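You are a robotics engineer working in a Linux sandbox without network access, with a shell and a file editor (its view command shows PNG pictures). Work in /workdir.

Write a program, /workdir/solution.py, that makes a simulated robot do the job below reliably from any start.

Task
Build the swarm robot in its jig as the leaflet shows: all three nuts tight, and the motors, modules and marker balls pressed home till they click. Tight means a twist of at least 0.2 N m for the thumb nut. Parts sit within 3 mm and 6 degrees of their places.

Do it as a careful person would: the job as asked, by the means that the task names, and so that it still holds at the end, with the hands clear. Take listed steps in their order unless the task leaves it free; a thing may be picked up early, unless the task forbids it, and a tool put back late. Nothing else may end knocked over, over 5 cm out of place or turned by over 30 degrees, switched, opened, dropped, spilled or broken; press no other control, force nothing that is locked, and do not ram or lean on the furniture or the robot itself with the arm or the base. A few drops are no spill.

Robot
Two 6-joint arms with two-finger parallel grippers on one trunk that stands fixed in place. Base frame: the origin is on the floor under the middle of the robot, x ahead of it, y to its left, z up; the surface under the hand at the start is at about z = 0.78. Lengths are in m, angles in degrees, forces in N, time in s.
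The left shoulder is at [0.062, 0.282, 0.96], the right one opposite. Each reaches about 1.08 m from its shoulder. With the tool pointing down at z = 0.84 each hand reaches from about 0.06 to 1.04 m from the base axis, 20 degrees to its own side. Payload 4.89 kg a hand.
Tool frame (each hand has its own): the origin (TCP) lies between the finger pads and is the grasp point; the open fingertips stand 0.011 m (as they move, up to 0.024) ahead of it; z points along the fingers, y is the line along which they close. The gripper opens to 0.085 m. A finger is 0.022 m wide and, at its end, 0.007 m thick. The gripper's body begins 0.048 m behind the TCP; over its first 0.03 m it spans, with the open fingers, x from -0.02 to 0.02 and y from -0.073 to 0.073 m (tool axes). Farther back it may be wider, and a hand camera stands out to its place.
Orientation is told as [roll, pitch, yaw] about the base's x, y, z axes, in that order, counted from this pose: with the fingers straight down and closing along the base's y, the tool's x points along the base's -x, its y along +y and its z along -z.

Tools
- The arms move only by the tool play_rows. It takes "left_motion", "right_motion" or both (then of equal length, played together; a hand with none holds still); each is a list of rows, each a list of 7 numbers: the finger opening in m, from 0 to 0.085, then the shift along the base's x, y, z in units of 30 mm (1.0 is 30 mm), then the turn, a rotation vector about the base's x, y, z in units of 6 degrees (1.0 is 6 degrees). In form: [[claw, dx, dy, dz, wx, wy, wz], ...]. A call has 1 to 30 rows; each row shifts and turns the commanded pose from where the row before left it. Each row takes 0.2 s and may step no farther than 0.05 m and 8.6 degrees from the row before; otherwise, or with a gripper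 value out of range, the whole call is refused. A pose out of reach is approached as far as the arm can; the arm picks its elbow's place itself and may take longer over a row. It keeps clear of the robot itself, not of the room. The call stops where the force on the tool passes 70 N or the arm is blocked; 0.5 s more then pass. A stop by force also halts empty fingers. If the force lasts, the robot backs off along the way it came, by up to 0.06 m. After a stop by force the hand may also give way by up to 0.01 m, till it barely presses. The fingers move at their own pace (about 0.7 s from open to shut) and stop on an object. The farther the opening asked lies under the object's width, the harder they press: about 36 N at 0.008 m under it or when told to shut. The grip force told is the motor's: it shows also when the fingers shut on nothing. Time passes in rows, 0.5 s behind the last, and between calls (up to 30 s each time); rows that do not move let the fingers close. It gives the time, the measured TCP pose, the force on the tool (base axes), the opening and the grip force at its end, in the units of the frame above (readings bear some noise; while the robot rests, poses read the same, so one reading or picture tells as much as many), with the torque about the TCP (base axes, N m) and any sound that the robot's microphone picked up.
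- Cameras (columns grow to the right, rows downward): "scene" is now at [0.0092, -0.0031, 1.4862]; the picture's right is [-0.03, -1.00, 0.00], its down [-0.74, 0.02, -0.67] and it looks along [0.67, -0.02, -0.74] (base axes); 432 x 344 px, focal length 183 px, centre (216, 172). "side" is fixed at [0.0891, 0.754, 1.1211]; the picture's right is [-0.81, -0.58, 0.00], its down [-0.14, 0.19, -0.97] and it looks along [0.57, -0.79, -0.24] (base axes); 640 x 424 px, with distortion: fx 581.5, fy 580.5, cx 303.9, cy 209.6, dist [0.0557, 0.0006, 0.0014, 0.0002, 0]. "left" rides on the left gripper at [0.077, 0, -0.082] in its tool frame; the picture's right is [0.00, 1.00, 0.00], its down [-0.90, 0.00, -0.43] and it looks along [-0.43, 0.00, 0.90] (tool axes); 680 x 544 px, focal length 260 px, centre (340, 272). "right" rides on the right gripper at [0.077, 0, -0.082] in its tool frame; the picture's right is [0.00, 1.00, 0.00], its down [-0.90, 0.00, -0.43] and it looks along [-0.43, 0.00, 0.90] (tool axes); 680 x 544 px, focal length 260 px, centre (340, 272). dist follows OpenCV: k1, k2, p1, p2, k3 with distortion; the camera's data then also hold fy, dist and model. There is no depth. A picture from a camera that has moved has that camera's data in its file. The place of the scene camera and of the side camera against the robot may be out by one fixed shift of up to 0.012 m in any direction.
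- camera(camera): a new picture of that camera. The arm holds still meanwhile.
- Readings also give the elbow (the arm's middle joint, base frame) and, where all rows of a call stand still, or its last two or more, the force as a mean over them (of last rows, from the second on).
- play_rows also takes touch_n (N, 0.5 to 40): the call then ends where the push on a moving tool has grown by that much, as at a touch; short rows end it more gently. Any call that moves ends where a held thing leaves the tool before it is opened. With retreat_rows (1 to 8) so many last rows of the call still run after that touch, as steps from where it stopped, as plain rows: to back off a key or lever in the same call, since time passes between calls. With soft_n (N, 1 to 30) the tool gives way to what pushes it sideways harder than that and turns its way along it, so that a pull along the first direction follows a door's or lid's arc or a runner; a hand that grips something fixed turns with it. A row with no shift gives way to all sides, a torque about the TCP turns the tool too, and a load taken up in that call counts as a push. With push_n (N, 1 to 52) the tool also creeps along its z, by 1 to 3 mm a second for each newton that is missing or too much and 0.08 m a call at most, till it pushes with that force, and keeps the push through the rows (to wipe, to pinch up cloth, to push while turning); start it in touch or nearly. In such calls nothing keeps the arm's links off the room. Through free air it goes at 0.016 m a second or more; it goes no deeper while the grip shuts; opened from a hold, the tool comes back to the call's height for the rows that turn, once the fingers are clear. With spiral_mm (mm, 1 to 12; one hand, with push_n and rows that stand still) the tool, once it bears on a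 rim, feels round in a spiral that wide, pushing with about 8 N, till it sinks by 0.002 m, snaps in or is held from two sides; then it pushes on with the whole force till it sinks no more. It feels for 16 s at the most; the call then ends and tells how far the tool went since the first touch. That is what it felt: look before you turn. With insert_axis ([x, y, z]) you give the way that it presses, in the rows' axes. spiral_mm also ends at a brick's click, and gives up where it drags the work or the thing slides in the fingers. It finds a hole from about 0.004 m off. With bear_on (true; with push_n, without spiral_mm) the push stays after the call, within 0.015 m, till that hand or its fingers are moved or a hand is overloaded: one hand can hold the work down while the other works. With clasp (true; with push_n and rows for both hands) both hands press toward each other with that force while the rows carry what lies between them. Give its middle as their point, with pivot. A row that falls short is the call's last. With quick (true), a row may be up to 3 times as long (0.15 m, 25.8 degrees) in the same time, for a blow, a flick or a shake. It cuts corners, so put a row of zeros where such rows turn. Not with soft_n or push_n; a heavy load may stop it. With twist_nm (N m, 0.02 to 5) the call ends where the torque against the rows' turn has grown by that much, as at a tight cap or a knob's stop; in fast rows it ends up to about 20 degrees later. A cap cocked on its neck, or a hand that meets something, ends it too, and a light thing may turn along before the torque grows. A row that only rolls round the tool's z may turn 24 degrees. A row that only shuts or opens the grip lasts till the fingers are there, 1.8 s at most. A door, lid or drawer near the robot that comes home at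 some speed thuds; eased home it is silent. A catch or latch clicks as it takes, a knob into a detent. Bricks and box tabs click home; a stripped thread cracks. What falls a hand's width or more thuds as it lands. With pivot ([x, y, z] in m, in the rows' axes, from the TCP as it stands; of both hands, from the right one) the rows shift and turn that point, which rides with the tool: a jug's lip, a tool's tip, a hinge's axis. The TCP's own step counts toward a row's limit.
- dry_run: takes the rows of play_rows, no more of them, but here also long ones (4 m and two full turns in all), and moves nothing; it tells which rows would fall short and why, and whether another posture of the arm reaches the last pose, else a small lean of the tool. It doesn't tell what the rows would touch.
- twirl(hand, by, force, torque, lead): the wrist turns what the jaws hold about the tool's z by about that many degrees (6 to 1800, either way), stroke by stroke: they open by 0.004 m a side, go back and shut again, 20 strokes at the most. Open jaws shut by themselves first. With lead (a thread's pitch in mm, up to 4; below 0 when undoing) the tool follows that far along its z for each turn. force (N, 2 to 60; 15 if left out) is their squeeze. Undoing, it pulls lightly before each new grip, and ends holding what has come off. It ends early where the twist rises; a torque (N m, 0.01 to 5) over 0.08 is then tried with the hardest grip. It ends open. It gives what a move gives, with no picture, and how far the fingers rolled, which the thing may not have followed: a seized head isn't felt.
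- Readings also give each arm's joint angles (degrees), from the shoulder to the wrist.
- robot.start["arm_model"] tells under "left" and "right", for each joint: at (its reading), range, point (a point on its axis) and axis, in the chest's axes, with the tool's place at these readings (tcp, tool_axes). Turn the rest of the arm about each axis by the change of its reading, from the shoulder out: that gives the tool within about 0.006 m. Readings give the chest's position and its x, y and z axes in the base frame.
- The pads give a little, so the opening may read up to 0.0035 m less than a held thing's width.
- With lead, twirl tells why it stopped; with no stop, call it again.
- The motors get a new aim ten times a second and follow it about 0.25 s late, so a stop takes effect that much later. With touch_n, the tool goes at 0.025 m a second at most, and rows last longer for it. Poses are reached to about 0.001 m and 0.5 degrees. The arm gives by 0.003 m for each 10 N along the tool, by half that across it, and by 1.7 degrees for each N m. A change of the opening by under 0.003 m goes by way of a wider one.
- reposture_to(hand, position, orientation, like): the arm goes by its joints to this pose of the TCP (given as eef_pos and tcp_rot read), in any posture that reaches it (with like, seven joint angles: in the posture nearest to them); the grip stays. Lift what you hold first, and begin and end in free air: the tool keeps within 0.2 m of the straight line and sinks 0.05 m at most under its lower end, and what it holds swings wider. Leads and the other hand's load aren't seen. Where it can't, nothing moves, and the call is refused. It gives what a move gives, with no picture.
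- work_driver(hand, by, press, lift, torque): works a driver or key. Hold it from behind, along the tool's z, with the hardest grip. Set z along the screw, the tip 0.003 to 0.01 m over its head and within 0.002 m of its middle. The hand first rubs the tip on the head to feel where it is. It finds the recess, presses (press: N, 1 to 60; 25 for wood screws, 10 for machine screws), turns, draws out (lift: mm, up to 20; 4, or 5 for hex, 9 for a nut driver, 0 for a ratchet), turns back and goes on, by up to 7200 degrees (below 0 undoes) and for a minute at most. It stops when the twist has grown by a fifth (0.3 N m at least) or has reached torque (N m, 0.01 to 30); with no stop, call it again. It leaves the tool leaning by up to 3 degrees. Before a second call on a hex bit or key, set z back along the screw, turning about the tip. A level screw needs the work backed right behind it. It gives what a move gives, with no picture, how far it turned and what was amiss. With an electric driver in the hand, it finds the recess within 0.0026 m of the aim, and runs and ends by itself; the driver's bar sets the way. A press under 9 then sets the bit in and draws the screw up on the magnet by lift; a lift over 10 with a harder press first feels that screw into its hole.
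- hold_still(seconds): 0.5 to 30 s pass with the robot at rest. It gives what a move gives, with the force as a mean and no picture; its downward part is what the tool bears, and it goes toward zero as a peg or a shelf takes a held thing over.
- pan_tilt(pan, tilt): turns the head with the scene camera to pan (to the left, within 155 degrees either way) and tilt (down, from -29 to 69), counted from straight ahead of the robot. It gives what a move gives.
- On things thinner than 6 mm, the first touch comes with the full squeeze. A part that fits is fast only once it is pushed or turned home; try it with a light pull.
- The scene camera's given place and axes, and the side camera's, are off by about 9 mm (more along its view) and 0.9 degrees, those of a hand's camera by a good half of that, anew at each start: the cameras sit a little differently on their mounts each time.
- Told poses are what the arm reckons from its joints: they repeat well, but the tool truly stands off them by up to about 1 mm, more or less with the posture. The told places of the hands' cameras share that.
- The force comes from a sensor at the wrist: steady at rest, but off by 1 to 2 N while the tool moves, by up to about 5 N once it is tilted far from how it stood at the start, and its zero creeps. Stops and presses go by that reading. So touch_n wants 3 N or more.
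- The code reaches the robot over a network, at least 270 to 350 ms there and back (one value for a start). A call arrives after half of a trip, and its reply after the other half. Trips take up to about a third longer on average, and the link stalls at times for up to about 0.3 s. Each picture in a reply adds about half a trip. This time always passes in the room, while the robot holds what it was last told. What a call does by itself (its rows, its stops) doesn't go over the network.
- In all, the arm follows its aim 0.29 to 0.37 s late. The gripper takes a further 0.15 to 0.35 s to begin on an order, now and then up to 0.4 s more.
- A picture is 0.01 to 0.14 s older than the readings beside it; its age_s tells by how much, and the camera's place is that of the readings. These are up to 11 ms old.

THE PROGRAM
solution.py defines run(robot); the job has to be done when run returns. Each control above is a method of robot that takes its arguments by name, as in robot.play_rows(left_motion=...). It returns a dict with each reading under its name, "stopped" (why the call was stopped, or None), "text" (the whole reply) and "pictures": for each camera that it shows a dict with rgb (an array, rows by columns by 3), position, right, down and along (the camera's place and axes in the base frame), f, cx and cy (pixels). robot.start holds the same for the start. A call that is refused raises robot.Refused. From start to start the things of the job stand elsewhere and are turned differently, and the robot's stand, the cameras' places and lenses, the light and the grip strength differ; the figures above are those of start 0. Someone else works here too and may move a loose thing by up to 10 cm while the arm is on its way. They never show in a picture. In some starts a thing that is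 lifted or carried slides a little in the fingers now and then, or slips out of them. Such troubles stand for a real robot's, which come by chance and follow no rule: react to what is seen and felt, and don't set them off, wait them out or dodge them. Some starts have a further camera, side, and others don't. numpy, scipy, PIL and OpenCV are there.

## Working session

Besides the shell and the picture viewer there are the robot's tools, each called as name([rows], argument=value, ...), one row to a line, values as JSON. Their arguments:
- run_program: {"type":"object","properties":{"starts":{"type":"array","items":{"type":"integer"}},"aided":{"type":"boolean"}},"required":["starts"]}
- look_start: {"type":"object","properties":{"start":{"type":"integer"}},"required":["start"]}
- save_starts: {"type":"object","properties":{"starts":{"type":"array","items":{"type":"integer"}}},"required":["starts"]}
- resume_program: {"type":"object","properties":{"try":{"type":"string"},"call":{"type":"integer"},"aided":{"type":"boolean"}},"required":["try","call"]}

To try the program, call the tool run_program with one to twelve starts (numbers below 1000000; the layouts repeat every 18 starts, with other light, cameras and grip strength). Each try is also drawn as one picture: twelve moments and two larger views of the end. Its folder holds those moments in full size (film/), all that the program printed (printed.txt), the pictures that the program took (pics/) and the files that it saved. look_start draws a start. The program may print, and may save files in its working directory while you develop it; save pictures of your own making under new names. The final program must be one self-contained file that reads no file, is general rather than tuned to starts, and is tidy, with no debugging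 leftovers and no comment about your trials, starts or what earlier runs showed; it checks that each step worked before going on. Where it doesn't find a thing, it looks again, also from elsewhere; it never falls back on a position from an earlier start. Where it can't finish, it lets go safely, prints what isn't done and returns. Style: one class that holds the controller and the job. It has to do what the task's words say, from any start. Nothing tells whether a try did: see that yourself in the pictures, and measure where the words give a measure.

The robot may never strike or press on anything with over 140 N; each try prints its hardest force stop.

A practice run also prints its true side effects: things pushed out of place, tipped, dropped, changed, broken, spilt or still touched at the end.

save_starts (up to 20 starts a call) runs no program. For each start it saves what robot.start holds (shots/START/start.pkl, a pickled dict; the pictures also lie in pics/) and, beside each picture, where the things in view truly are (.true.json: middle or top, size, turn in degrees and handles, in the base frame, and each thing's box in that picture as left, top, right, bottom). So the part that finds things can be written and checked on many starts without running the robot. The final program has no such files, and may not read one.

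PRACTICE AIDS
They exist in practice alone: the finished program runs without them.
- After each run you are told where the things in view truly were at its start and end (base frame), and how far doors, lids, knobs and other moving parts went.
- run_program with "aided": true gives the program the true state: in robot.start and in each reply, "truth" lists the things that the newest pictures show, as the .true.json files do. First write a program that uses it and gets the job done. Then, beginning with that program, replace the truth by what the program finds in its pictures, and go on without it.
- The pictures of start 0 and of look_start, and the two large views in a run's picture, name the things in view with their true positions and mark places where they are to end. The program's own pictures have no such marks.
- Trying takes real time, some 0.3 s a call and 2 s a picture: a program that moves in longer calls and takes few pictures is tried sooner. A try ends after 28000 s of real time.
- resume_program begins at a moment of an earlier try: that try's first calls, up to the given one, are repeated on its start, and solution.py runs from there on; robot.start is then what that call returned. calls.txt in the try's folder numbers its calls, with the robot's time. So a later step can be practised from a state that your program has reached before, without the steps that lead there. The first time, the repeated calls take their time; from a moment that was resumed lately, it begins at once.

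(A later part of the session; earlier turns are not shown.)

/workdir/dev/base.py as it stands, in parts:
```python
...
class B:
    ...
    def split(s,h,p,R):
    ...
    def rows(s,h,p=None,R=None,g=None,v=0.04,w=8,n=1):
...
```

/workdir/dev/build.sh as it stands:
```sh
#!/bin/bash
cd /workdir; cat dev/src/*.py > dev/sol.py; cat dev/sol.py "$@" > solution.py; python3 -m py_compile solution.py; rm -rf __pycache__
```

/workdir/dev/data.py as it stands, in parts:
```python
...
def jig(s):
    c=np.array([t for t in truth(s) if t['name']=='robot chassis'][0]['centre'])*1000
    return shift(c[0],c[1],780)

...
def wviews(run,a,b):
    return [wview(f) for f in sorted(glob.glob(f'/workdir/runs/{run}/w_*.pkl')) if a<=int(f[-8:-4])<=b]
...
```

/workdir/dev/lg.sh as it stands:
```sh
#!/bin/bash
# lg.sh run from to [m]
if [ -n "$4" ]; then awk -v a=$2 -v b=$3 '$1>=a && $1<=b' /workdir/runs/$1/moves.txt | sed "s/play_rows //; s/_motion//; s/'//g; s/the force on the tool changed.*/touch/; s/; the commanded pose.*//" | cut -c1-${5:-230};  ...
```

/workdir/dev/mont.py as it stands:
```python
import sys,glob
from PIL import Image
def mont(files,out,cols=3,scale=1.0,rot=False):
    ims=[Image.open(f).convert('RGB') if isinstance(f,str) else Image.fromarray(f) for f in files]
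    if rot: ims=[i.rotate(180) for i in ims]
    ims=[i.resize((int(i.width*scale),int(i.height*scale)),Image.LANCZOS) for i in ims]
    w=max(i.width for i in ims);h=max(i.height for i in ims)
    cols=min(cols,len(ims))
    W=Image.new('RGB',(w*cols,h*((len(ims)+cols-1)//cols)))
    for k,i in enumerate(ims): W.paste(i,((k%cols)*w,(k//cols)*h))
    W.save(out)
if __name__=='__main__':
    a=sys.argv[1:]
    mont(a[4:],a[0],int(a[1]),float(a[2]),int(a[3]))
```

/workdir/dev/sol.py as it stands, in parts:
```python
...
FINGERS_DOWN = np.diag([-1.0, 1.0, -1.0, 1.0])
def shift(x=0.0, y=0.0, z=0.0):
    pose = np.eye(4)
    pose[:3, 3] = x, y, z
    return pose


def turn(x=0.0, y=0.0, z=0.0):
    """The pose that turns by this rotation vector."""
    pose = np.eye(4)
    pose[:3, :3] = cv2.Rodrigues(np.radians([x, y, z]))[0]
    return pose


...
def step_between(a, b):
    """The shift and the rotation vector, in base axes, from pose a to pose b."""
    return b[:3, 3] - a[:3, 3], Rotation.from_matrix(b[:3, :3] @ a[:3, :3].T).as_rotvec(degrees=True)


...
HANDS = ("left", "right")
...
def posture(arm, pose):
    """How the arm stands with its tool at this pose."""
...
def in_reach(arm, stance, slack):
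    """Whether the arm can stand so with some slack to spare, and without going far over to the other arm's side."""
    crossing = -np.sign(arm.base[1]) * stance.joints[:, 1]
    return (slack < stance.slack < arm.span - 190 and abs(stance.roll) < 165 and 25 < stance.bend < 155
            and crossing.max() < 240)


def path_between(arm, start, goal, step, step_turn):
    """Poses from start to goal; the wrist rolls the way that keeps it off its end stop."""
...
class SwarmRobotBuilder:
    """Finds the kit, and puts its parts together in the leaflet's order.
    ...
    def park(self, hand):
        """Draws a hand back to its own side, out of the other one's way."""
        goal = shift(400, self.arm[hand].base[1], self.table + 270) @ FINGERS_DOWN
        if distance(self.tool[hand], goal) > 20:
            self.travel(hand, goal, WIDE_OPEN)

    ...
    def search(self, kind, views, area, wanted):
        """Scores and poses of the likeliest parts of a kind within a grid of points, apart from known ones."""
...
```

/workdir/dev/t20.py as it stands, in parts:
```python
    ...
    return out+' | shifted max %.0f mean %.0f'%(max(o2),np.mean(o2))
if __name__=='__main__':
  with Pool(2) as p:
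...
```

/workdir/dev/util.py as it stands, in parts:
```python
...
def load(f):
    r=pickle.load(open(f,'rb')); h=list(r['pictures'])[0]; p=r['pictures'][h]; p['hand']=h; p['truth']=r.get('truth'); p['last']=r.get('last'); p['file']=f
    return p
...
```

```bash
cd /workdir && dev/lg.sh 019_start46 560 600; dev/lg.sh 019_start46 562 586 m 420; python3 - <<'E'
import pickle
s=pickle.load(open('/workdir/shots/10/start.pkl','rb'))
import json
m=s['arm_model']['right']
for k,v in m.items(): print(k,v)
print(s['chest position'])
E
```

```text
567 refit 0.70 (0.0 0.1 0.1 -0.1) err (0.4 -0.4 -1.1) tilt 0/0
567 inspect [0.46 0.21] (0.1 0.0 0.7) 0.14 err (0.5 -0.1 -0.7) tilt 0/0
567 STEP marker ball t=1557 cpu=76
572 SETBACK the right arm was stopped (out of reach)
579 refit 0.68 (0.2 0.0 -0.0 -0.0) err (0.7 -0.4 -1.1) tilt 0/0
585 SETBACK the right arm was stopped (out of reach)
592 refit 0.68 (-0.0 0.0 0.1 0.0) err (0.6 -0.3 -1.1) tilt 0/0
598 SETBACK the right arm was stopped (out of reach)
562 1551.7 {right: 5} [0.6429, 0.1287, 0.9683] [-0.1, -10.1, 27.0] F [0.6, 0.6, -0.3] Tz -0.02 g 0.0847 0.1 
564 1554.6 {right: 7} [0.7254, -0.0334, 0.9678] [-0.1, -10.1, 27.0] F [0.8, 0.8, -0.4] Tz -0.02 g 0.0847 0.1 
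566 1557.4 {right: 6} [0.5732, -0.0083, 0.9684] [-0.1, -10.1, 27.0] F [0.9, 0.6, -0.9] Tz -0.02 g 0.0847 0.1 
568 1561.1 {right: 9} [0.4604, -0.2165, 0.8793] [-0.3, -10.3, -2.7] F [1.0, 0.4, -0.5] Tz -0.01 g 0.0847 0.0 
570 1564.0 {right: 7} [0.4502, -0.3984, 0.879] [-0.3, -10.3, -3.2] F [0.7, 0.8, -0.5] Tz -0.04 g 0.0847 0.1 
572 1566.8 {right: 11} [0.3671, -0.2461, 0.861] [-0.5, -29.4, -2.8] F [2.0, 0.2, -0.6] Tz -0.03 g 0.0847 0.0 {right hand out of reach, approached as far as the arm can: "row 6 (row 6: the arm would meet the robots body; short by 0.031 m and 3.0 degrees)"}
573 1569.6 {right: 9} [0.3994, -0.4198, 1.0503] [0.3, 0.0, -0.3] F [0.4, 0.3, -0.2] Tz -0.04 g 0.0847 0.0 
574 1573.2 {left: 13} [0.6522, 0.1155, 0.9407] [0.3, -10.1, -25.2] F [-0.6, -0.1, 0.6] Tz -0.01 g 0.0847 0.2 
576 1576.3 {left: 8} [0.5608, -0.0814, 0.9405] [0.3, -10.1, -25.2] F [-0.5, 0.3, 0.7] Tz -0.01 g 0.0847 0.1 
578 1579.3 {left: 7} [0.4722, 0.0797, 0.9402] [0.2, -10.2, -25.2] F [-0.4, 0.0, 0.8] Tz -0.01 g 0.0847 0.0 
580 1583.6 {left: 12} [0.3994, 0.4204, 1.0494] [0.0, -0.4, -0.4] F [0.4, -0.6, 0.6] Tz -0.01 g 0.0847 0.0 
581 1586.4 {right: 9} [0.4611, -0.2167, 0.8799] [0.2, -10.0, -3.4] F [1.1, 0.0, 0.0] Tz -0.02 g 0.0847 0.0 
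583 1589.3 {right: 7} [0.4511, -0.3988, 0.8798] [0.3, -10.0, -3.5] F [0.7, 0.6, -0.6] Tz -0.03 g 0.0847 0.0 
585 1592.1 {right: 11} [0.3678, -0.2476, 0.8618] [0.2, -29.0, -3.4] F [1.9, 0.5, -0.7] Tz -0.04 g 0.0847 0.1 {right hand out of reach, approached as far as the arm can: "row 6 (row 6: the arm would meet the robots body; short by 0.033 m and 4.0 degrees)"}
586 1594.9 {right: 9} [0.4, -0.4207, 1.0508] [0.1, 0.0, 0.2] F [0.1, 1.3, -0.4] Tz -0.02 g 0.0847 0.2 
at [10.98, 1.94, 0.0, 97.67, 99.63, 89.95, 10.96]
range [[-170.0, 170.0], [-95.0, 112.0], [0.0, 0.0], [2.0, 164.0], [-66.0, 273.0], [-170.0, 170.0], [-175.0, 175.0]]
point [[0.06, -0.42, 0.0], [0.0337, -0.2845, 0.0], [0.0337, -0.2845, 0.0], [0.0728, -0.4104, 0.4248], [0.4522, -0.3368, 0.3593], [0.428, -0.2121, 0.3593], [0.5262, -0.1929, 0.2593]]
axis [[0.0, 0.0, 1.0], [-0.1905, 0.9817, 0.0], [0.0, 0.0, 0.0], [-0.1905, 0.9817, 0.0], [0.1905, -0.9817, 0.0], [-0.9817, -0.1905, -0.0004], [0.0002, 0.0009, -1.0]]
slides [False, False, False, False, False, False, False]
tcp [0.5263, -0.1928, 0.1173]
tool_axes [[-1.0, -0.0004, -0.0002], [-0.0004, 1.0, 0.0009], [0.0002, 0.0009, -1.0]]
[0.0, 0.0001, 0.9598]
```

```bash
cd /workdir && cat > dev/probe.py <<'E'

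import pickle, os, re, time
def run(robot):
    b=SwarmRobotBuilder(robot); rng=np.random.default_rng(int(re.search(r'start(\d+)',os.getcwd()).group(1)))
    for h in HANDS: b.park(h)
    out=[]; t0=time.time()
    while len(out)<900 and time.time()-t0<420:
        h=HANDS[rng.integers(2)]; arm=b.arm[h]
        near=rng.random()<0.7
        p=np.array([rng.uniform(260,480) if near else rng.uniform(300,1000),rng.uniform(-750,750),rng.uniform(800,980)])
        d=rng.uniform(0,360) if rng.random()<0.5 else rng.normal(0,40); l=rng.uniform(0,62)
        goal=shift(*p)@turn(z=d)@turn(y=-l)@turn(z=rng.uniform(0,360))@FINGERS_DOWN
        st=posture(arm,goal)
        if not (5<st.slack and abs(st.roll)<165 and 25<st.bend<155 and (-np.sign(arm.base[1])*st.joints[:,1]).max()<240): continue
        path=path_between(arm,b.aim[h],goal,120,25); rows=[]
        for a,c in zip(path,path[1:]):
            m,w=step_between(a,c); rows.append([0.085,*map(float,m/30),*map(float,w/6)])
        try: r=robot.dry_run(**{h+'_motion':rows}); txt=r['text']; keys={k:v for k,v in r.items() if k not in('text','pictures')}
        except robot.Refused as e: txt='REFUSED '+str(e); keys={}
        out.append((h,goal,len(rows),txt,keys,b.aim[h]))
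        if len(out)<4: print(txt,keys)
    pickle.dump((out,{h:vars(a) for h,a in b.arm.items()}),open('probe.pkl','wb')); print(len(out),time.time()-t0)
E
dev/build.sh dev/probe.py
```

```text
(no output)
```

run_program(starts=[1,46], aided=true)

```text
start 1: the program ran to its end; ended at 315 s after 902 calls; force stops 0; side effects: none; picture: runs/020_start1/film.png
truly, at the start (base frame, m): battery pack middle [0.66, 0.389, 0.791], turned -133.0 degrees; spacer middle [0.572, 0.231, 0.798], turned 132.0 degrees; spacer middle [0.83, -0.18, 0.807], turned -1.0 degrees; spacer middle [0.74, 0.357, 0.798], turned -123.0 degrees; circuit board middle [0.73, -0.255, 0.82], turned -90.0 degrees; gear motor middle [0.822, 0.259, 0.805], turned -38.0 degrees; gear motor middle [0.651, -0.425, 0.809], turned 148.0 degrees; thumb nut middle [0.744, 0.252, 0.796], turned -45.0 degrees; thumb nut middle [0.706, 0.091, 0.796], turned 88.0 degrees; thumb nut middle [0.587, 0.314, 0.787], turned 3.0 degrees; radio module middle [0.654, 0.075, 0.803], turned 105.0 degrees; sensor module middle [0.575, -0.291, 0.794], turned 65.0 degrees; marker ball middle [0.609, -0.252, 0.802], turned 122.0 degrees; marker ball middle [0.577, -0.177, 0.793], turned 111.0 degrees; marker ball middle [0.731, -0.413, 0.802], turned -4.0 degrees; robot chassis middle [0.73, -0.07, 0.823], turned -90.0 degrees
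truly, at the end (base frame, m): battery pack middle [0.66, 0.389, 0.791], turned -133.0 degrees; spacer middle [0.572, 0.231, 0.798], turned 132.0 degrees; spacer middle [0.83, -0.18, 0.807], turned -1.0 degrees; spacer middle [0.74, 0.357, 0.798], turned -123.0 degrees; circuit board middle [0.73, -0.255, 0.82], turned -90.0 degrees; gear motor middle [0.822, 0.259, 0.805], turned -38.0 degrees; gear motor middle [0.651, -0.425, 0.809], turned 148.0 degrees; thumb nut middle [0.744, 0.252, 0.796], turned -45.0 degrees; thumb nut middle [0.706, 0.091, 0.796], turned 88.0 degrees; thumb nut middle [0.587, 0.314, 0.787], turned 3.0 degrees; radio module middle [0.654, 0.075, 0.803], turned 105.0 degrees; sensor module middle [0.575, -0.291, 0.794], turned 65.0 degrees; marker ball middle [0.609, -0.252, 0.802], turned 122.0 degrees; marker ball middle [0.577, -0.177, 0.793], turned 111.0 degrees; marker ball middle [0.731, -0.413, 0.802], turned -4.0 degrees
row 3, 4, 5 (row 3: the arm would meet the robot's body; short by 0.016 m and 9.0 degrees; no clear posture reaches the last pose from here) {'stopped': None, 'left hand would fall short': "row 3, 4, 5 (row 3: the arm would meet the robot's body; short by 0.016 m and 9.0 degrees; no clear posture reaches the last pose from here)", 'truth': [{'name': 'battery pack', 'centre': [0.66, 0.389, 0.791], 'size': [0.072, 0.034, 0.022], 'yaw': -133.0, 'tilt': 0, 'foot_top_z': [0.78, 0.802]}, {'name': 'spacer', 'centre': [0.572, 0.231, 0.798], 'size': [0.014, 0.013, 0.036], 'yaw': 132.0, 'tilt': 0, 'foot_top_z': [0.78, 0.816]}, {'name': 'spacer', 'centre': [0.83, -0.18, 0.807], 'size': [0.014, 0.013, 0.036], 'yaw': -1.0, 'tilt': 0, 'foot_top_z': [0.789, 0.825]}, {'name': 'spacer', 'centre': [0.74, 0.357, 0.798], 'size': [0.014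, 0.013, 0.036], 'yaw': -123.0, 'tilt': 0, 'foot_top_z': [0.78, 0.816]}, {'name': 'circuit board', 'centre': [0.73, -0.255, 0.82], 'size': [0.124, 0.156, 0.041], 'yaw': -90.0, 'tilt': 0, 'foot_top_z': [0.799, 0.84]}, {'name': 'gear motor', 'centre': [0.822, 0.259, 0.805], 'size': [0.065, 0.044, 0.044], 'yaw': -38.0, 'tilt': 12, 'foot_top_z': [0.777, 0.834]}, {'name': 'gear motor', 'centre': [0.651, -0.425, 0.809], 'size': [0.065, 0.044, 0.044], 'yaw': 148.0, 'tilt': 5, 'foot_top_z': [0.784, 0.834]}, {'name': 'thumb nut', 'centre': [0.744, 0.252, 0.796], 'size': [0.026, 0.025, 0.014], 'yaw': -45.0, 'tilt': 0, 'foot_top_z': [0.789, 0.803]}, {'name': 'thumb nut', 'centre': [0.706, 0.091, 0.796], 'size': [0.026, 0.025, 0.014], 'yaw': 88.0, 'tilt': 0, 'foot_top_z': [0.789, 0.803]}, {'name': 'thumb nut', 'centre': [0.587, 0.314, 0.787], 'size': [0.026, 0.025, 0.014], 'yaw': 3.0, 'tilt': 0, 'foot_top_z': [0.78, 0.794]}, {'name': 'radio module', 'centre': [0.654, 0.075, 0.803], 'size': [0.024, 0.013, 0.028], 'yaw': 105.0, 'tilt': 0, 'foot_top_z': [0.789, 0.817]}, {'name': 'sensor module', 'centre': [0.575, -0.291, 0.794], 'size': [0.024, 0.013, 0.028], 'yaw': 65.0, 'tilt': 0, 'foot_top_z': [0.78, 0.808]}, {'name': 'marker ball', 'centre': [0.609, -0.252, 0.802], 'size': [0.019, 0.019, 0.026], 'yaw': 122.0, 'tilt': 0, 'foot_top_z': [0.789, 0.815]}, {'name': 'marker ball', 'centre': [0.577, -0.177, 0.793], 'size': [0.019, 0.019, 0.026], 'yaw': 111.0, 'tilt': 0, 'foot_top_z': [0.78, 0.806]}, {'name': 'marker ball', 'centre': [0.731, -0.413, 0.802], 'size': [0.019, 0.019, 0.026], 'yaw': -4.0, 'tilt': 0, 'foot_top_z': [0.789, 0.815]}]}
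900 230.1606879234314

start 46: the program ran to its end; ended at 327 s after 902 calls; force stops 0; side effects: none; picture: runs/020_start46/film.png
truly, at the start (base frame, m): battery pack middle [0.703, 0.409, 0.8], turned 63.0 degrees; spacer middle [0.626, 0.12, 0.807], turned -31.0 degrees; spacer middle [0.55, 0.391, 0.807], turned 31.0 degrees; spacer middle [0.473, 0.194, 0.807], turned 83.0 degrees; circuit board middle [0.58, -0.155, 0.82], turned -90.0 degrees; gear motor middle [0.444, 0.317, 0.801], turned -57.0 degrees; gear motor middle [0.613, -0.426, 0.796], turned -30.0 degrees; thumb nut middle [0.629, 0.415, 0.796], turned 146.0 degrees; thumb nut middle [0.699, 0.097, 0.796], turned 75.0 degrees; thumb nut middle [0.632, 0.163, 0.796], turned -83.0 degrees; radio module middle [0.454, 0.16, 0.803], turned -141.0 degrees; sensor module middle [0.546, -0.403, 0.794], turned 68.0 degrees; marker ball middle [0.604, -0.354, 0.802], turned -122.0 degrees; marker ball middle [0.416, -0.305, 0.793], turned -179.0 degrees; marker ball middle [0.705, -0.434, 0.793], turned -107.0 degrees; robot chassis middle [0.58, 0.03, 0.823], turned -90.0 degrees
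truly, at the end (base frame, m): battery pack middle [0.703, 0.409, 0.8], turned 63.0 degrees; spacer middle [0.626, 0.12, 0.807], turned -31.0 degrees; spacer middle [0.55, 0.391, 0.807], turned 31.0 degrees; spacer middle [0.473, 0.194, 0.807], turned 83.0 degrees; circuit board middle [0.58, -0.155, 0.82], turned -90.0 degrees; gear motor middle [0.444, 0.317, 0.801], turned -57.0 degrees; gear motor middle [0.613, -0.426, 0.796], turned -30.0 degrees; thumb nut middle [0.629, 0.415, 0.796], turned 146.0 degrees; thumb nut middle [0.699, 0.097, 0.796], turned 75.0 degrees; thumb nut middle [0.632, 0.163, 0.796], turned -83.0 degrees; radio module middle [0.454, 0.16, 0.803], turned -141.0 degrees; sensor module middle [0.546, -0.403, 0.794], turned 68.0 degrees; marker ball middle [0.604, -0.354, 0.802], turned -122.0 degrees; marker ball middle [0.416, -0.305, 0.793], turned -179.0 degrees; marker ball middle [0.705, -0.434, 0.793], turned -107.0 degrees
': [0.416, -0.305, 0.793], 'size': [0.019, 0.019, 0.026], 'yaw': -179.0, 'tilt': 0, 'foot_top_z': [0.78, 0.806]}, {'name': 'marker ball', 'centre': [0.705, -0.434, 0.793], 'size': [0.019, 0.019, 0.026], 'yaw': -107.0, 'tilt': 0, 'foot_top_z': [0.78, 0.806]}]}
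every row is in reach {'stopped': None, 'every row is in reach': '', 'truth': [{'name': 'battery pack', 'centre': [0.703, 0.409, 0.8], 'size': [0.072, 0.034, 0.022], 'yaw': 63.0, 'tilt': 0, 'foot_top_z': [0.789, 0.811]}, {'name': 'spacer', 'centre': [0.626, 0.12, 0.807], 'size': [0.014, 0.013, 0.036], 'yaw': -31.0, 'tilt': 0, 'foot_top_z': [0.789, 0.825]}, {'name': 'spacer', 'centre': [0.55, 0.391, 0.807], 'size': [0.014, 0.013, 0.036], 'yaw': 31.0, 'tilt': 0, 'foot_top_z': [0.789, 0.825]}, {'name': 'spacer', 'centre': [0.473, 0.194, 0.807], 'size': [0.014, 0.013, 0.036], 'yaw': 83.0, 'tilt': 0, 'foot_top_z': [0.789, 0.825]}, {'name': 'circuit board', 'centre': [0.58, -0.155, 0.82], 'size': [0.124, 0.156, 0.041], 'yaw': -90.0, 'tilt': 0, 'foot_top_z': [0.799, 0.84]}, {'name': 'gear motor', 'centre': [0.444, 0.317, 0.801], 'size': [0.065, 0.044, 0.044], 'yaw': -57.0, 'tilt': 3, 'foot_top_z': [0.777, 0.824]}, {'name': 'gear motor', 'centre': [0.613, -0.426, 0.796], 'size': [0.065, 0.044, 0.044], 'yaw': -30.0, 'tilt': 12, 'foot_top_z': [0.768, 0.825]}, {'name': 'thumb nut', 'centre': [0.629, 0.415, 0.796], 'size': [0.026, 0.025, 0.014], 'yaw': 146.0, 'tilt': 0, 'foot_top_z': [0.789, 0.803]}, {'name': 'thumb nut', 'centre': [0.699, 0.097, 0.796], 'size': [0.026, 0.025, 0.014], 'yaw': 75.0, 'tilt': 0, 'foot_top_z': [0.789, 0.803]}, {'name': 'thumb nut', 'centre': [0.632, 0.163, 0.796], 'size': [0.026, 0.025, 0.014], 'yaw': -83.0, 'tilt': 0, 'foot_top_z': [0.789, 0.803]}, {'name': 'radio module', 'centre': [0.454, 0.16, 0.803], 'size': [0.024, 0.013, 0.028], 'yaw': -141.0, 'tilt': 0, 'foot_top_z': [0.789, 0.817]}, {'name': 'sensor module', 'centre': [0.546, -0.403, 0.794], 'size': [0.024, 0.013, 0.028], 'yaw': 68.0, 'tilt': 0, 'foot_top_z': [0.78, 0.808]}, {'name': 'marker ball',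 'centre': [0.604, -0.354, 0.802], 'size': [0.019, 0.019, 0.026], 'yaw': -122.0, 'tilt': 0, 'foot_top_z': [0.789, 0.815]}, {'name': 'marker ball', 'centre': [0.416, -0.305, 0.793], 'size': [0.019, 0.019, 0.026], 'yaw': -179.0, 'tilt': 0, 'foot_top_z': [0.78, 0.806]}, {'name': 'marker ball', 'centre': [0.705, -0.434, 0.793], 'size': [0.019, 0.019, 0.026], 'yaw': -107.0, 'tilt': 0, 'foot_top_z': [0.78, 0.806]}]}
900 237.3400604724884
```

```bash
cd /workdir && export OMP_NUM_THREADS=1 OPENBLAS_NUM_THREADS=1 && cat > dev/t27.py <<'E'
from data import *
import collections
D=[]
for s in (1,46):
    out,arms=pickle.load(open(f'/workdir/runs/020_start{s}/probe.pkl','rb'))
    for h,goal,n,txt,keys,aim in out:
        arm=Record(**arms[h]); st=posture(arm,goal)
        if 'every row' in txt: why='ok'; last=False
        else:
            m=re.match(r'row ([\d, ]+)\(row \d+: ([^;]*)',txt)
            if not m: why=txt[:50]; last=None
            else: why=m.group(2)[:30]; last=int(m.group(1).split(',')[-1])==n
        D.append(Record(h=h,goal=goal,arm=arm,st=st,why=why,last=last,txt=txt,aim=aim,n=n))
if __name__=='__main__':
    print(collections.Counter((d.why,d.last,in_reach(d.arm,d.st,5)) for d in D))
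    print(vars(D[0].arm))
    im=np.full((700,1500,3),255,np.uint8)
    for d in D:
        col={'ok':(0,160,0)}.get(d.why,(0,0,255) if 'body' in d.why else (255,0,0))
        if d.why!='ok' and not d.last: col=(0,200,255)
        sg=np.sign(d.arm.base[1])
        for k,j in enumerate((1,3,4)):
            p=d.st.joints[j]; cv2.circle(im,(int(k*500+p[0]*0.7+20),int(190+sg*p[1]*0.5)),2,col,-1) if p[0]<650 else 0
    for k in range(3):
        for x in range(0,700,100): cv2.line(im,(int(k*500+x*.7+20),0),(int(k*500+x*.7+20),700),(200,200,200))
    for y in range(-300,1000,100): cv2.putText(im,str(y),(0,int(190+y*.5)),0,.35,(0,0,0))
    cv2.imwrite('/workdir/dev/o.png',im)
E
cd dev && python3 t27.py
```

```text
Counter({('ok', False, np.True_): 1494, ('ok', False, np.False_): 76, ('left hand would fall short: row 3 (row 3: the arm ', None, np.False_): 24, ('right hand would fall short: row 3 (row 3: the arm', None, np.False_): 19, ('right hand would fall short: row 3, 4 (row 3: the ', None, np.False_): 17, ('right hand would fall short: row 4 (row 4: the arm', None, np.False_): 10, ('right hand would fall short: row 2, 3 (row 2: the ', None, np.False_): 10, ('left hand would fall short: row 3, 4 (row 3: the a', None, np.False_): 10, ('right hand would fall short: row 4, 5 (row 4: the ', None, np.False_): 9, ('left hand would fall short: row 5, 6 (row 5: the a', None, np.False_): 7, ('left hand would fall short: row 5 (row 5: the arm ', None, np.False_): 7, ('right hand would fall short: row 2 (row 2: the arm', None, np.False_): 6, ('left hand would fall short: row 5, 6, 7 (row 5: th', None, np.False_): 6, ('left hand would fall short: row 2 (row 2: the arm ', None, np.False_): 5, ('right hand would fall short: row 5, 6 (row 5: the ', None, np.False_): 5, ('left hand would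 fall short: row 4, 5 (row 4: the a', None, np.False_): 5, ('left hand would fall short: row 6, 7 (row 6: the a', None, np.False_): 5, ('right hand would fall short: row 6, 7 (row 6: the ', None, np.False_): 5, ('right hand would fall short: row 5 (row 5: the arm', None, np.False_): 5, ('left hand would fall short: row 5 (row 5: the arm ', None, np.True_): 4, ('left hand would fall short: row 4 (row 4: the arm ', None, np.False_): 4, ('left hand would fall short: row 2, 3 (row 2: the a', None, np.False_): 4, ('right hand would fall short: row 6, 7, 8 (row 6: t', None, np.False_): 4, ('left hand would fall short: row 3, 4, 5 (row 3: th', None, np.False_): 3, ('left hand would fall short: row 4, 5, 6 (row 4: th', None, np.False_): 3, ('right hand would fall short: row 4, 5, 6 (row 4: t', None, np.False_): 3, ('left hand would fall short: row 6 (row 6: the arm ', None, np.False_): 3, ('right hand would fall short: row 5, 6, 7, 8 (row 5', None, np.False_): 3, ('right hand would fall short: row 7 (row 7: the arm', None, np.False_): 2, ('left hand would fall short: row 7 (row 7: the arm ', None, np.False_): 2, ('left hand would fall short: row 7, 8, 9 (row 7: th', None, np.False_): 2, ('right hand would fall short: row 7, 8 (row 7: the ', None, np.False_): 2, ('right hand would fall short: row 7 (row 7: the arm', None, np.True_): 2, ('right hand would fall short: row 3, 4, 5 (row 3: t', None, np.False_): 2, ('right hand would fall short: row 6 (row 6: the arm', None, np.True_): 2, ('left hand would fall short: row 8, 9 (row 8: the a', None, np.False_): 2, ('left hand would fall short: row 4 (row 4: the arm ', None, np.True_): 2, ('left hand would fall short: row 5, 6, 7, 8, 9 (row', None, np.False_): 1, ('left hand would fall short: row 6, 7, 8, 9 (row 6:', None, np.True_): 1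, ('left hand would fall short: row 6, 7, 8, 9, 10, 11', None, np.False_): 1, ('right hand would fall short: row 8, 9, 10, 11 (row', None, np.False_): 1, ('left hand would fall short: row 3, 4 (row 3: the a', None, np.True_): 1, ('right hand would fall short: row 9 (row 9: the arm', None, np.True_): 1, ('left hand would fall short: row 9 (row 9: the arm ', None, np.True_): 1, ('left hand would fall short: row 7, 8, 9, 10, 11 (r', None, np.False_): 1, ('left hand would fall short: row 7, 8 (row 7: the a', None, np.False_): 1, ('right hand would fall short: row 9, 10 (row 9: the', None, np.False_): 1, ('left hand would fall short: row 9, 10, 11 (row 9: ', None, np.True_): 1, ('right hand would fall short: row 5, 6, 7 (row 5: t', None, np.True_): 1, ('left hand would fall short: row 4, 5 (row 4: the a', None, np.True_): 1, ('left hand would fall short: row 2, 3 (row 2: the a', None, np.True_): 1, ('right hand would fall short: row 5, 6, 7 (row 5: t', None, np.False_): 1, ('right hand would fall short: row 6, 7, 8, 9, 10 (r', None, np.False_): 1, ('left hand would fall short: row 7, 8, 9, 10 (row 7', None, np.False_): 1, ('right hand would fall short: row 9 (row 9: the arm', None, np.False_): 1, ('right hand would fall short: row 4, 5, 6, 7 (row 4', None, np.False_): 1, ('left hand would fall short: row 4, 5, 6, 7, 8 (row', None, np.False_): 1, ('right hand would fall short: row 6, 7 (row 6: the ', None, np.True_): 1, ('right hand would fall short: row 2, 3 (row 2: the ', None, np.True_): 1, ('left hand would fall short: row 5, 6, 7, 8, 9, 10 ', None, np.False_): 1, ('left hand would fall short: row 8, 9, 10 (row 8: t', None, np.False_): 1, ('right hand would fall short: row 8 (row 8: the arm', None, np.False_): 1, ('left hand would fall short: row 4, 5, 6, 7 (row 4:', None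, np.False_): 1})
{'base': array([ 60. , 419.9, 959.9]), 'side': np.float64(-133.95045000000002), 'span': np.float64(816.9503956089249), 'link': np.float64(100.01495287771245), 'hand': np.float64(242.11026496237028)}
```

View /workdir/dev/o.png

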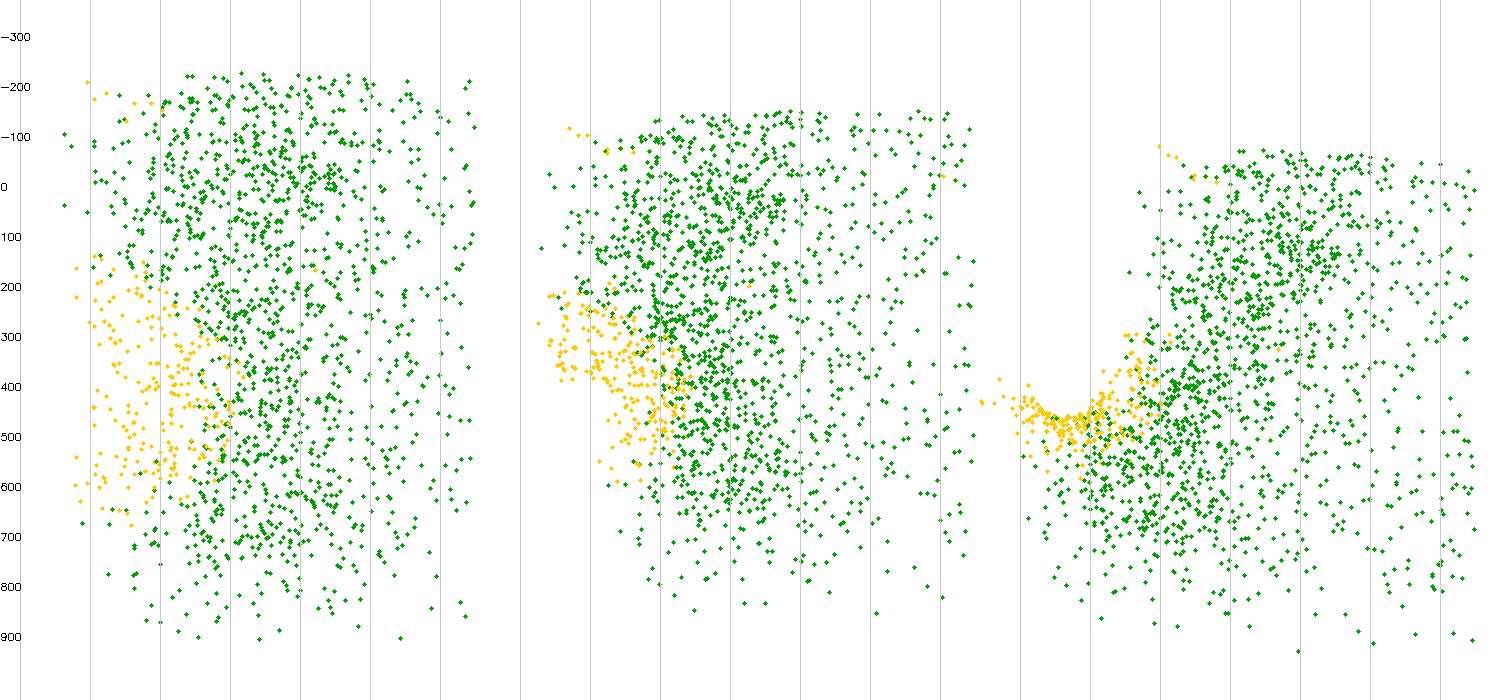

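```bash
cd /workdir/dev && export OMP_NUM_THREADS=1 OPENBLAS_NUM_THREADS=1 && cat > t28.py <<'E'
from t27 import *
for d in D:
    d.r=[norm((d.st.joints[j]-d.arm.base)[:2]) for j in (1,3,4)]; d.fold=d.arm.span-d.st.slack
for d in D:
    if d.why!='ok' and in_reach(d.arm,d.st,5):
        path=path_between(d.arm,d.aim,d.goal,20,5); P=[posture(d.arm,p) for p in path]
        print(d.h,np.round(d.r),round(d.fold),'wrist',d.st.joints[1].round(),'bend',round(d.st.bend),'pathmin',round(min(norm((p.joints[1]-d.arm.base)[:2]) for p in P)),d.n,re.sub('.*short: ','',d.txt)[:95])
ok=np.array([d.why=='ok' for d in D]); r=np.array([d.r for d in D]); fold=np.array([d.fold for d in D])
for lim in (230,240,250,260,270,280,290,300):
    for f in (150,170,190):
        m=(r[:,0]>lim)&(fold>f); print(lim,f,'false ok',(m&~ok).sum(),'lost',(~m&ok).sum(),end=' | ')
    print()
E
python3 t28.py
```

```text
left [601. 506. 488.] 493 wrist [ 164. -172. 1009.] bend 53 pathmin 315 5 row 5 (row 5: the arm would meet the other arm; short by 0.006 m and 1.0 degrees; no clear post
left [134.  90.  44.] 231 wrist [ 155.  514. 1186.] bend 119 pathmin 134 9 row 6, 7, 8, 9 (row 6: the arm would meet the robot's body; short by 0.008 m and 10.0 degrees; 
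left [596. 506. 488.] 488 wrist [ 204. -158.  930.] bend 31 pathmin 318 5 row 5 (row 5: the arm would meet the robot's body; short by 0.031 m and 4.0 degrees; no clear p
left [298. 243. 202.] 226 wrist [176. 145. 935.] bend 57 pathmin 252 4 row 3, 4 (row 3: the arm would meet the robot's body; short by 0.049 m and 11.0 degrees; no cle
right [607. 510. 492.] 507 wrist [ 188.  173. 1077.] bend 148 pathmin 315 9 row 9 (row 9: the arm would meet the robot's body; short by 0.018 m and 8.0 degrees; another po
left [209. 160.  88.] 222 wrist [ 220.  554. 1096.] bend 121 pathmin 209 9 row 9 (row 9: the arm would meet the robot's body; short by 0.015 m and 24.0 degrees; no clear 
left [637. 543. 526.] 546 wrist [  96. -216. 1076.] bend 31 pathmin 301 5 row 5 (row 5: the arm would meet the other arm; short by 0.038 m and 4.0 degrees; no clear post
right [602. 530. 512.] 515 wrist [106. 180. 978.] bend 123 pathmin 299 7 row 7 (row 7: the arm would meet the other arm; short by 0.083 m and 11.0 degrees; no clear pos
left [205. 169. 104.] 199 wrist [ 221.  546. 1044.] bend 111 pathmin 205 11 row 9, 10, 11 (row 9: the arm would meet the robot's body; short by 0.01 m and 14.0 degrees; no
right [163. 118.  52.] 202 wrist [ 168. -543. 1089.] bend 59 pathmin 163 7 row 5, 6, 7 (row 5: the arm would meet the robot's body; short by 0.014 m and 13.0 degrees; no 
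right [227. 163.  93.] 240 wrist [ 267. -512. 1138.] bend 59 pathmin 227 6 row 6 (row 6: the arm would meet the robot's body; short by 0.008 m and 8.0 degrees; no clear p
left [283. 235. 193.] 213 wrist [180. 164. 951.] bend 93 pathmin 244 5 row 4, 5 (row 4: the arm would meet the robot's body; short by 0.082 m and 22.0 degrees; anothe
left [157. 120.  64.] 209 wrist [ 107.  570. 1078.] bend 127 pathmin 155 3 row 2, 3 (row 2: the arm would meet the robot's body; short by 0.03 m and 13.0 degrees; no clea
right [566. 498. 480.] 480 wrist [ 153.  138. 1011.] bend 102 pathmin 307 7 row 7 (row 7: the arm would meet the other arm; short by 0.01 m and 2.0 degrees; no clear postu
left [446. 352. 325.] 345 wrist [ 423.  162. 1080.] bend 32 pathmin 340 4 row 4 (row 4: the arm would meet the robot's body; short by 0.005 m and 3.0 degrees; no clear p
right [616. 530. 513.] 513 wrist [124. 193. 991.] bend 127 pathmin 306 6 row 6 (row 6: the arm would meet the other arm; short by 0.032 m and 2.0 degrees; no clear post
left [803. 705. 692.] 707 wrist [ 692.  -74. 1098.] bend 30 pathmin 340 5 row 5 (row 5: the arm would meet the robot's body; short by 0.031 m and 4.0 degrees; no clear p
left [190. 134.  43.] 222 wrist [ 200.  548. 1160.] bend 112 pathmin 190 4 row 4 (row 4: the arm would meet the robot's body; short by 0.016 m and 7.0 degrees; no clear p
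right [261. 208. 159.] 239 wrist [ 229. -619. 1062.] bend 72 pathmin 261 7 row 6, 7 (row 6: the arm would meet the robot's body; short by 0.027 m and 24.0 degrees; no cle
right [121.  81.  53.] 193 wrist [ 156. -494. 1115.] bend 40 pathmin 121 3 row 2, 3 (row 2: the arm would meet the robot's body; short by 0.008 m and 4.0 degrees; no clea
230 150 false ok 21 lost 23 | 230 170 false ok 13 lost 57 | 230 190 false ok 12 lost 91 | 
240 150 false ok 19 lost 29 | 240 170 false ok 12 lost 62 | 240 190 false ok 12 lost 94 | 
250 150 false ok 16 lost 42 | 250 170 false ok 12 lost 72 | 250 190 false ok 12 lost 100 | 
260 150 false ok 16 lost 68 | 260 170 false ok 12 lost 89 | 260 190 false ok 12 lost 112 | 
270 150 false ok 14 lost 84 | 270 170 false ok 11 lost 102 | 270 190 false ok 11 lost 119 | 
280 150 false ok 13 lost 114 | 280 170 false ok 11 lost 122 | 280 190 false ok 11 lost 132 | 
290 150 false ok 11 lost 147 | 290 170 false ok 10 lost 147 | 290 190 false ok 10 lost 152 | 
300 150 false ok 9 lost 181 | 300 170 false ok 9 lost 181 | 300 190 false ok 9 lost 181 | 
```

```bash
cd /workdir
grep -A14 "DROP circuit" runs/019_start137/log.txt | cut -c1-130; grep -A14 "DROP circuit" runs/019_start147/log.txt | cut -c1-130; grep -B6 -A8 "DROP red" runs/019_start126/log.txt | cut -c1-130
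```

```text
282 DROP circuit board (0.5 -112.7 86.1)
283 SETBACK it slipped out of the fingers
289 refit 0.60 (-0.0 0.3 0.2 -0.2) err (0.4 0.1 -0.9) tilt 0/0
295 locate 0.00 circuit board at (0.4 -112.8 19.0) err (0.2 46.3 -3.0) tilt 0/0
359 AIM OFF (-0.2 3.3 -0.5)
462 AIM OFF (0.2 3.3 -0.7)
517 END t=1094 real=1105 cpu=335 mem=239
263 DROP circuit board (-0.1 -39.4 87.5)
264 SETBACK it slipped out of the fingers
270 refit 0.61 (0.3 -0.6 -0.4 -0.1) err (0.3 -0.2 -0.6) tilt 0/0
276 locate 0.00 circuit board at (-0.0 -39.5 35.4) err (-2.3 68.8 -12.7) tilt 0/26
494 END t=1035 real=1095 cpu=357 mem=236
92 stock 0.44 radio module at (-138.9 198.4 16.1) err (0.8 -0.0 -1.3) tilt 0/0
92 STEP red motor t=185 cpu=38
98 locate 0.52 red motor at (-138.5 327.1 20.1) err (0.7 -0.2 -1.0) tilt 22/21
98 plan left cost 5.89 2.50 lean 22 roll 14 spread 16 0
100 last look 0.50 (0.2 -0.1 0.0) err (0.8 -0.3 -1.0) tilt 22/21
103 gripped 19.90 (-0.1 0.2 -0.7)
106 DROP red motor (-109.2 258.5 74.8)
107 SETBACK it slipped out of the fingers
114 refit 0.66 (-0.4 0.3 -0.1 0.0) err (0.0 0.4 -1.1) tilt 0/0
121 locate 0.00 red motor at (-109.2 258.7 19.0) err (6.1 630.2 -7.4) tilt 0/94
129 AIM OFF (-0.5 2.1 -2.7)
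145 AIM OFF (1.6 -0.5 -2.6)
273 AIM OFF (-1.0 -2.9 -0.6)
314 AIM OFF (1.1 1.8 -2.3)
342 END t=671 real=643 cpu=148 mem=207
```

```bash
cd /workdir/dev && export OMP_NUM_THREADS=1 OPENBLAS_NUM_THREADS=1 && cat mont.py && python3 - <<'E'
from data import *
ims=[]
for run,a,b in (('019_start137',290,295),('019_start147',271,276)):
    V=wviews(run,a,b); ims+=[cv2.resize(v.rgb,None,fx=.7,fy=.7,interpolation=cv2.INTER_AREA) for v in V]
    print([t for t in V[0].truth if t['name']=='circuit board'], V[0].jig[:3,3])
cv2.imwrite('o.png',np.vstack([np.hstack(ims[:3]),np.hstack(ims[3:])])[...,::-1])
E
../dev/lg.sh 019_start126 104 108 m 300; ../dev/lg.sh 019_start147 261 265 m 300
```

```text
import sys,glob
from PIL import Image
def mont(files,out,cols=3,scale=1.0,rot=False):
    ims=[Image.open(f).convert('RGB') if isinstance(f,str) else Image.fromarray(f) for f in files]
    if rot: ims=[i.rotate(180) for i in ims]
    ims=[i.resize((int(i.width*scale),int(i.height*scale)),Image.LANCZOS) for i in ims]
    w=max(i.width for i in ims);h=max(i.height for i in ims)
    cols=min(cols,len(ims))
    W=Image.new('RGB',(w*cols,h*((len(ims)+cols-1)//cols)))
    for k,i in enumerate(ims): W.paste(i,((k%cols)*w,(k//cols)*h))
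    W.save(out)
if __name__=='__main__':
    a=sys.argv[1:]
    mont(a[4:],a[0],int(a[1]),float(a[2]),int(a[3]))
[{'name': 'circuit board', 'centre': [0.53, -0.179, 0.82], 'size': [0.124, 0.156, 0.041], 'yaw': -92.0, 'tilt': 0, 'foot_top_z': [0.799, 0.84]}] [529.76 -19.99 779.52]
[{'name': 'circuit board', 'centre': [0.632, -0.178, 0.846], 'size': [0.124, 0.156, 0.041], 'yaw': -88.0, 'tilt': 26, 'foot_top_z': [0.798, 0.894]}] [629.73 -69.73 779.41]
104 207.0 {left: 3} [0.529, 0.3045, 0.8334] [-0.9, -21.7, 14.3] F [-0.7, -0.1, -0.2] Tz -0.04 g 0.0199 23.7 
105 208.3 {left: 2} [0.5291, 0.3044, 0.8768] [-0.9, -21.7, 14.3] F [-0.2, -0.4, -0.5] Tz -0.02 g 0.0199 24.5 
106 210.2 {left: 4} [0.5607, 0.2355, 0.8768] [-5.8, -15.2, 33.6] F [-0.2, -0.3, 1.0] Tz -0.01 g 0.0293 0.1 
107 212.3 {left: 4} [0.5607, 0.2357, 0.8769] [-5.9, -15.1, 33.6] F [-0.8, 0.5, 0.5] Tz -0.04 g 0.0113 0.1 {heard: thud}
108 215.4 {left: 10} [0.3975, 0.4212, 1.0466] [0.1, 0.1, -0.2] F [-0.2, -0.3, -0.2] Tz -0.01 g 0.0852 0.1 
261 520.6 {right: 3} [0.638, -0.2554, 0.8408] [0.1, -0.2, -0.1] F [-0.1, -0.5, -1.0] Tz -0.01 g 0.0261 33.7 
262 521.9 {right: 1} [0.6381, -0.2555, 0.8606] [0.1, -0.2, -0.1] F [-0.3, -0.6, -1.0] Tz -0.02 g 0.0261 33.5 
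263 524.6 {right: 9} [0.6374, -0.1092, 0.8959] [0.2, -0.1, 0.3] F [0.0, -1.0, 0.4] Tz -0.01 g 0.0353 0.0 
264 526.9 {right: 4} [0.6374, -0.1093, 0.8959] [0.3, -0.2, 0.3] F [0.0, -1.4, 0.6] Tz 0.0 g 0.0172 0.1 
265 529.1 {right: 6} [0.6195, 0.0431, 0.9421] [0.1, -10.0, 20.4] F [-0.1, -0.4, 1.1] Tz 0.0 g 0.0851 0.1 
```

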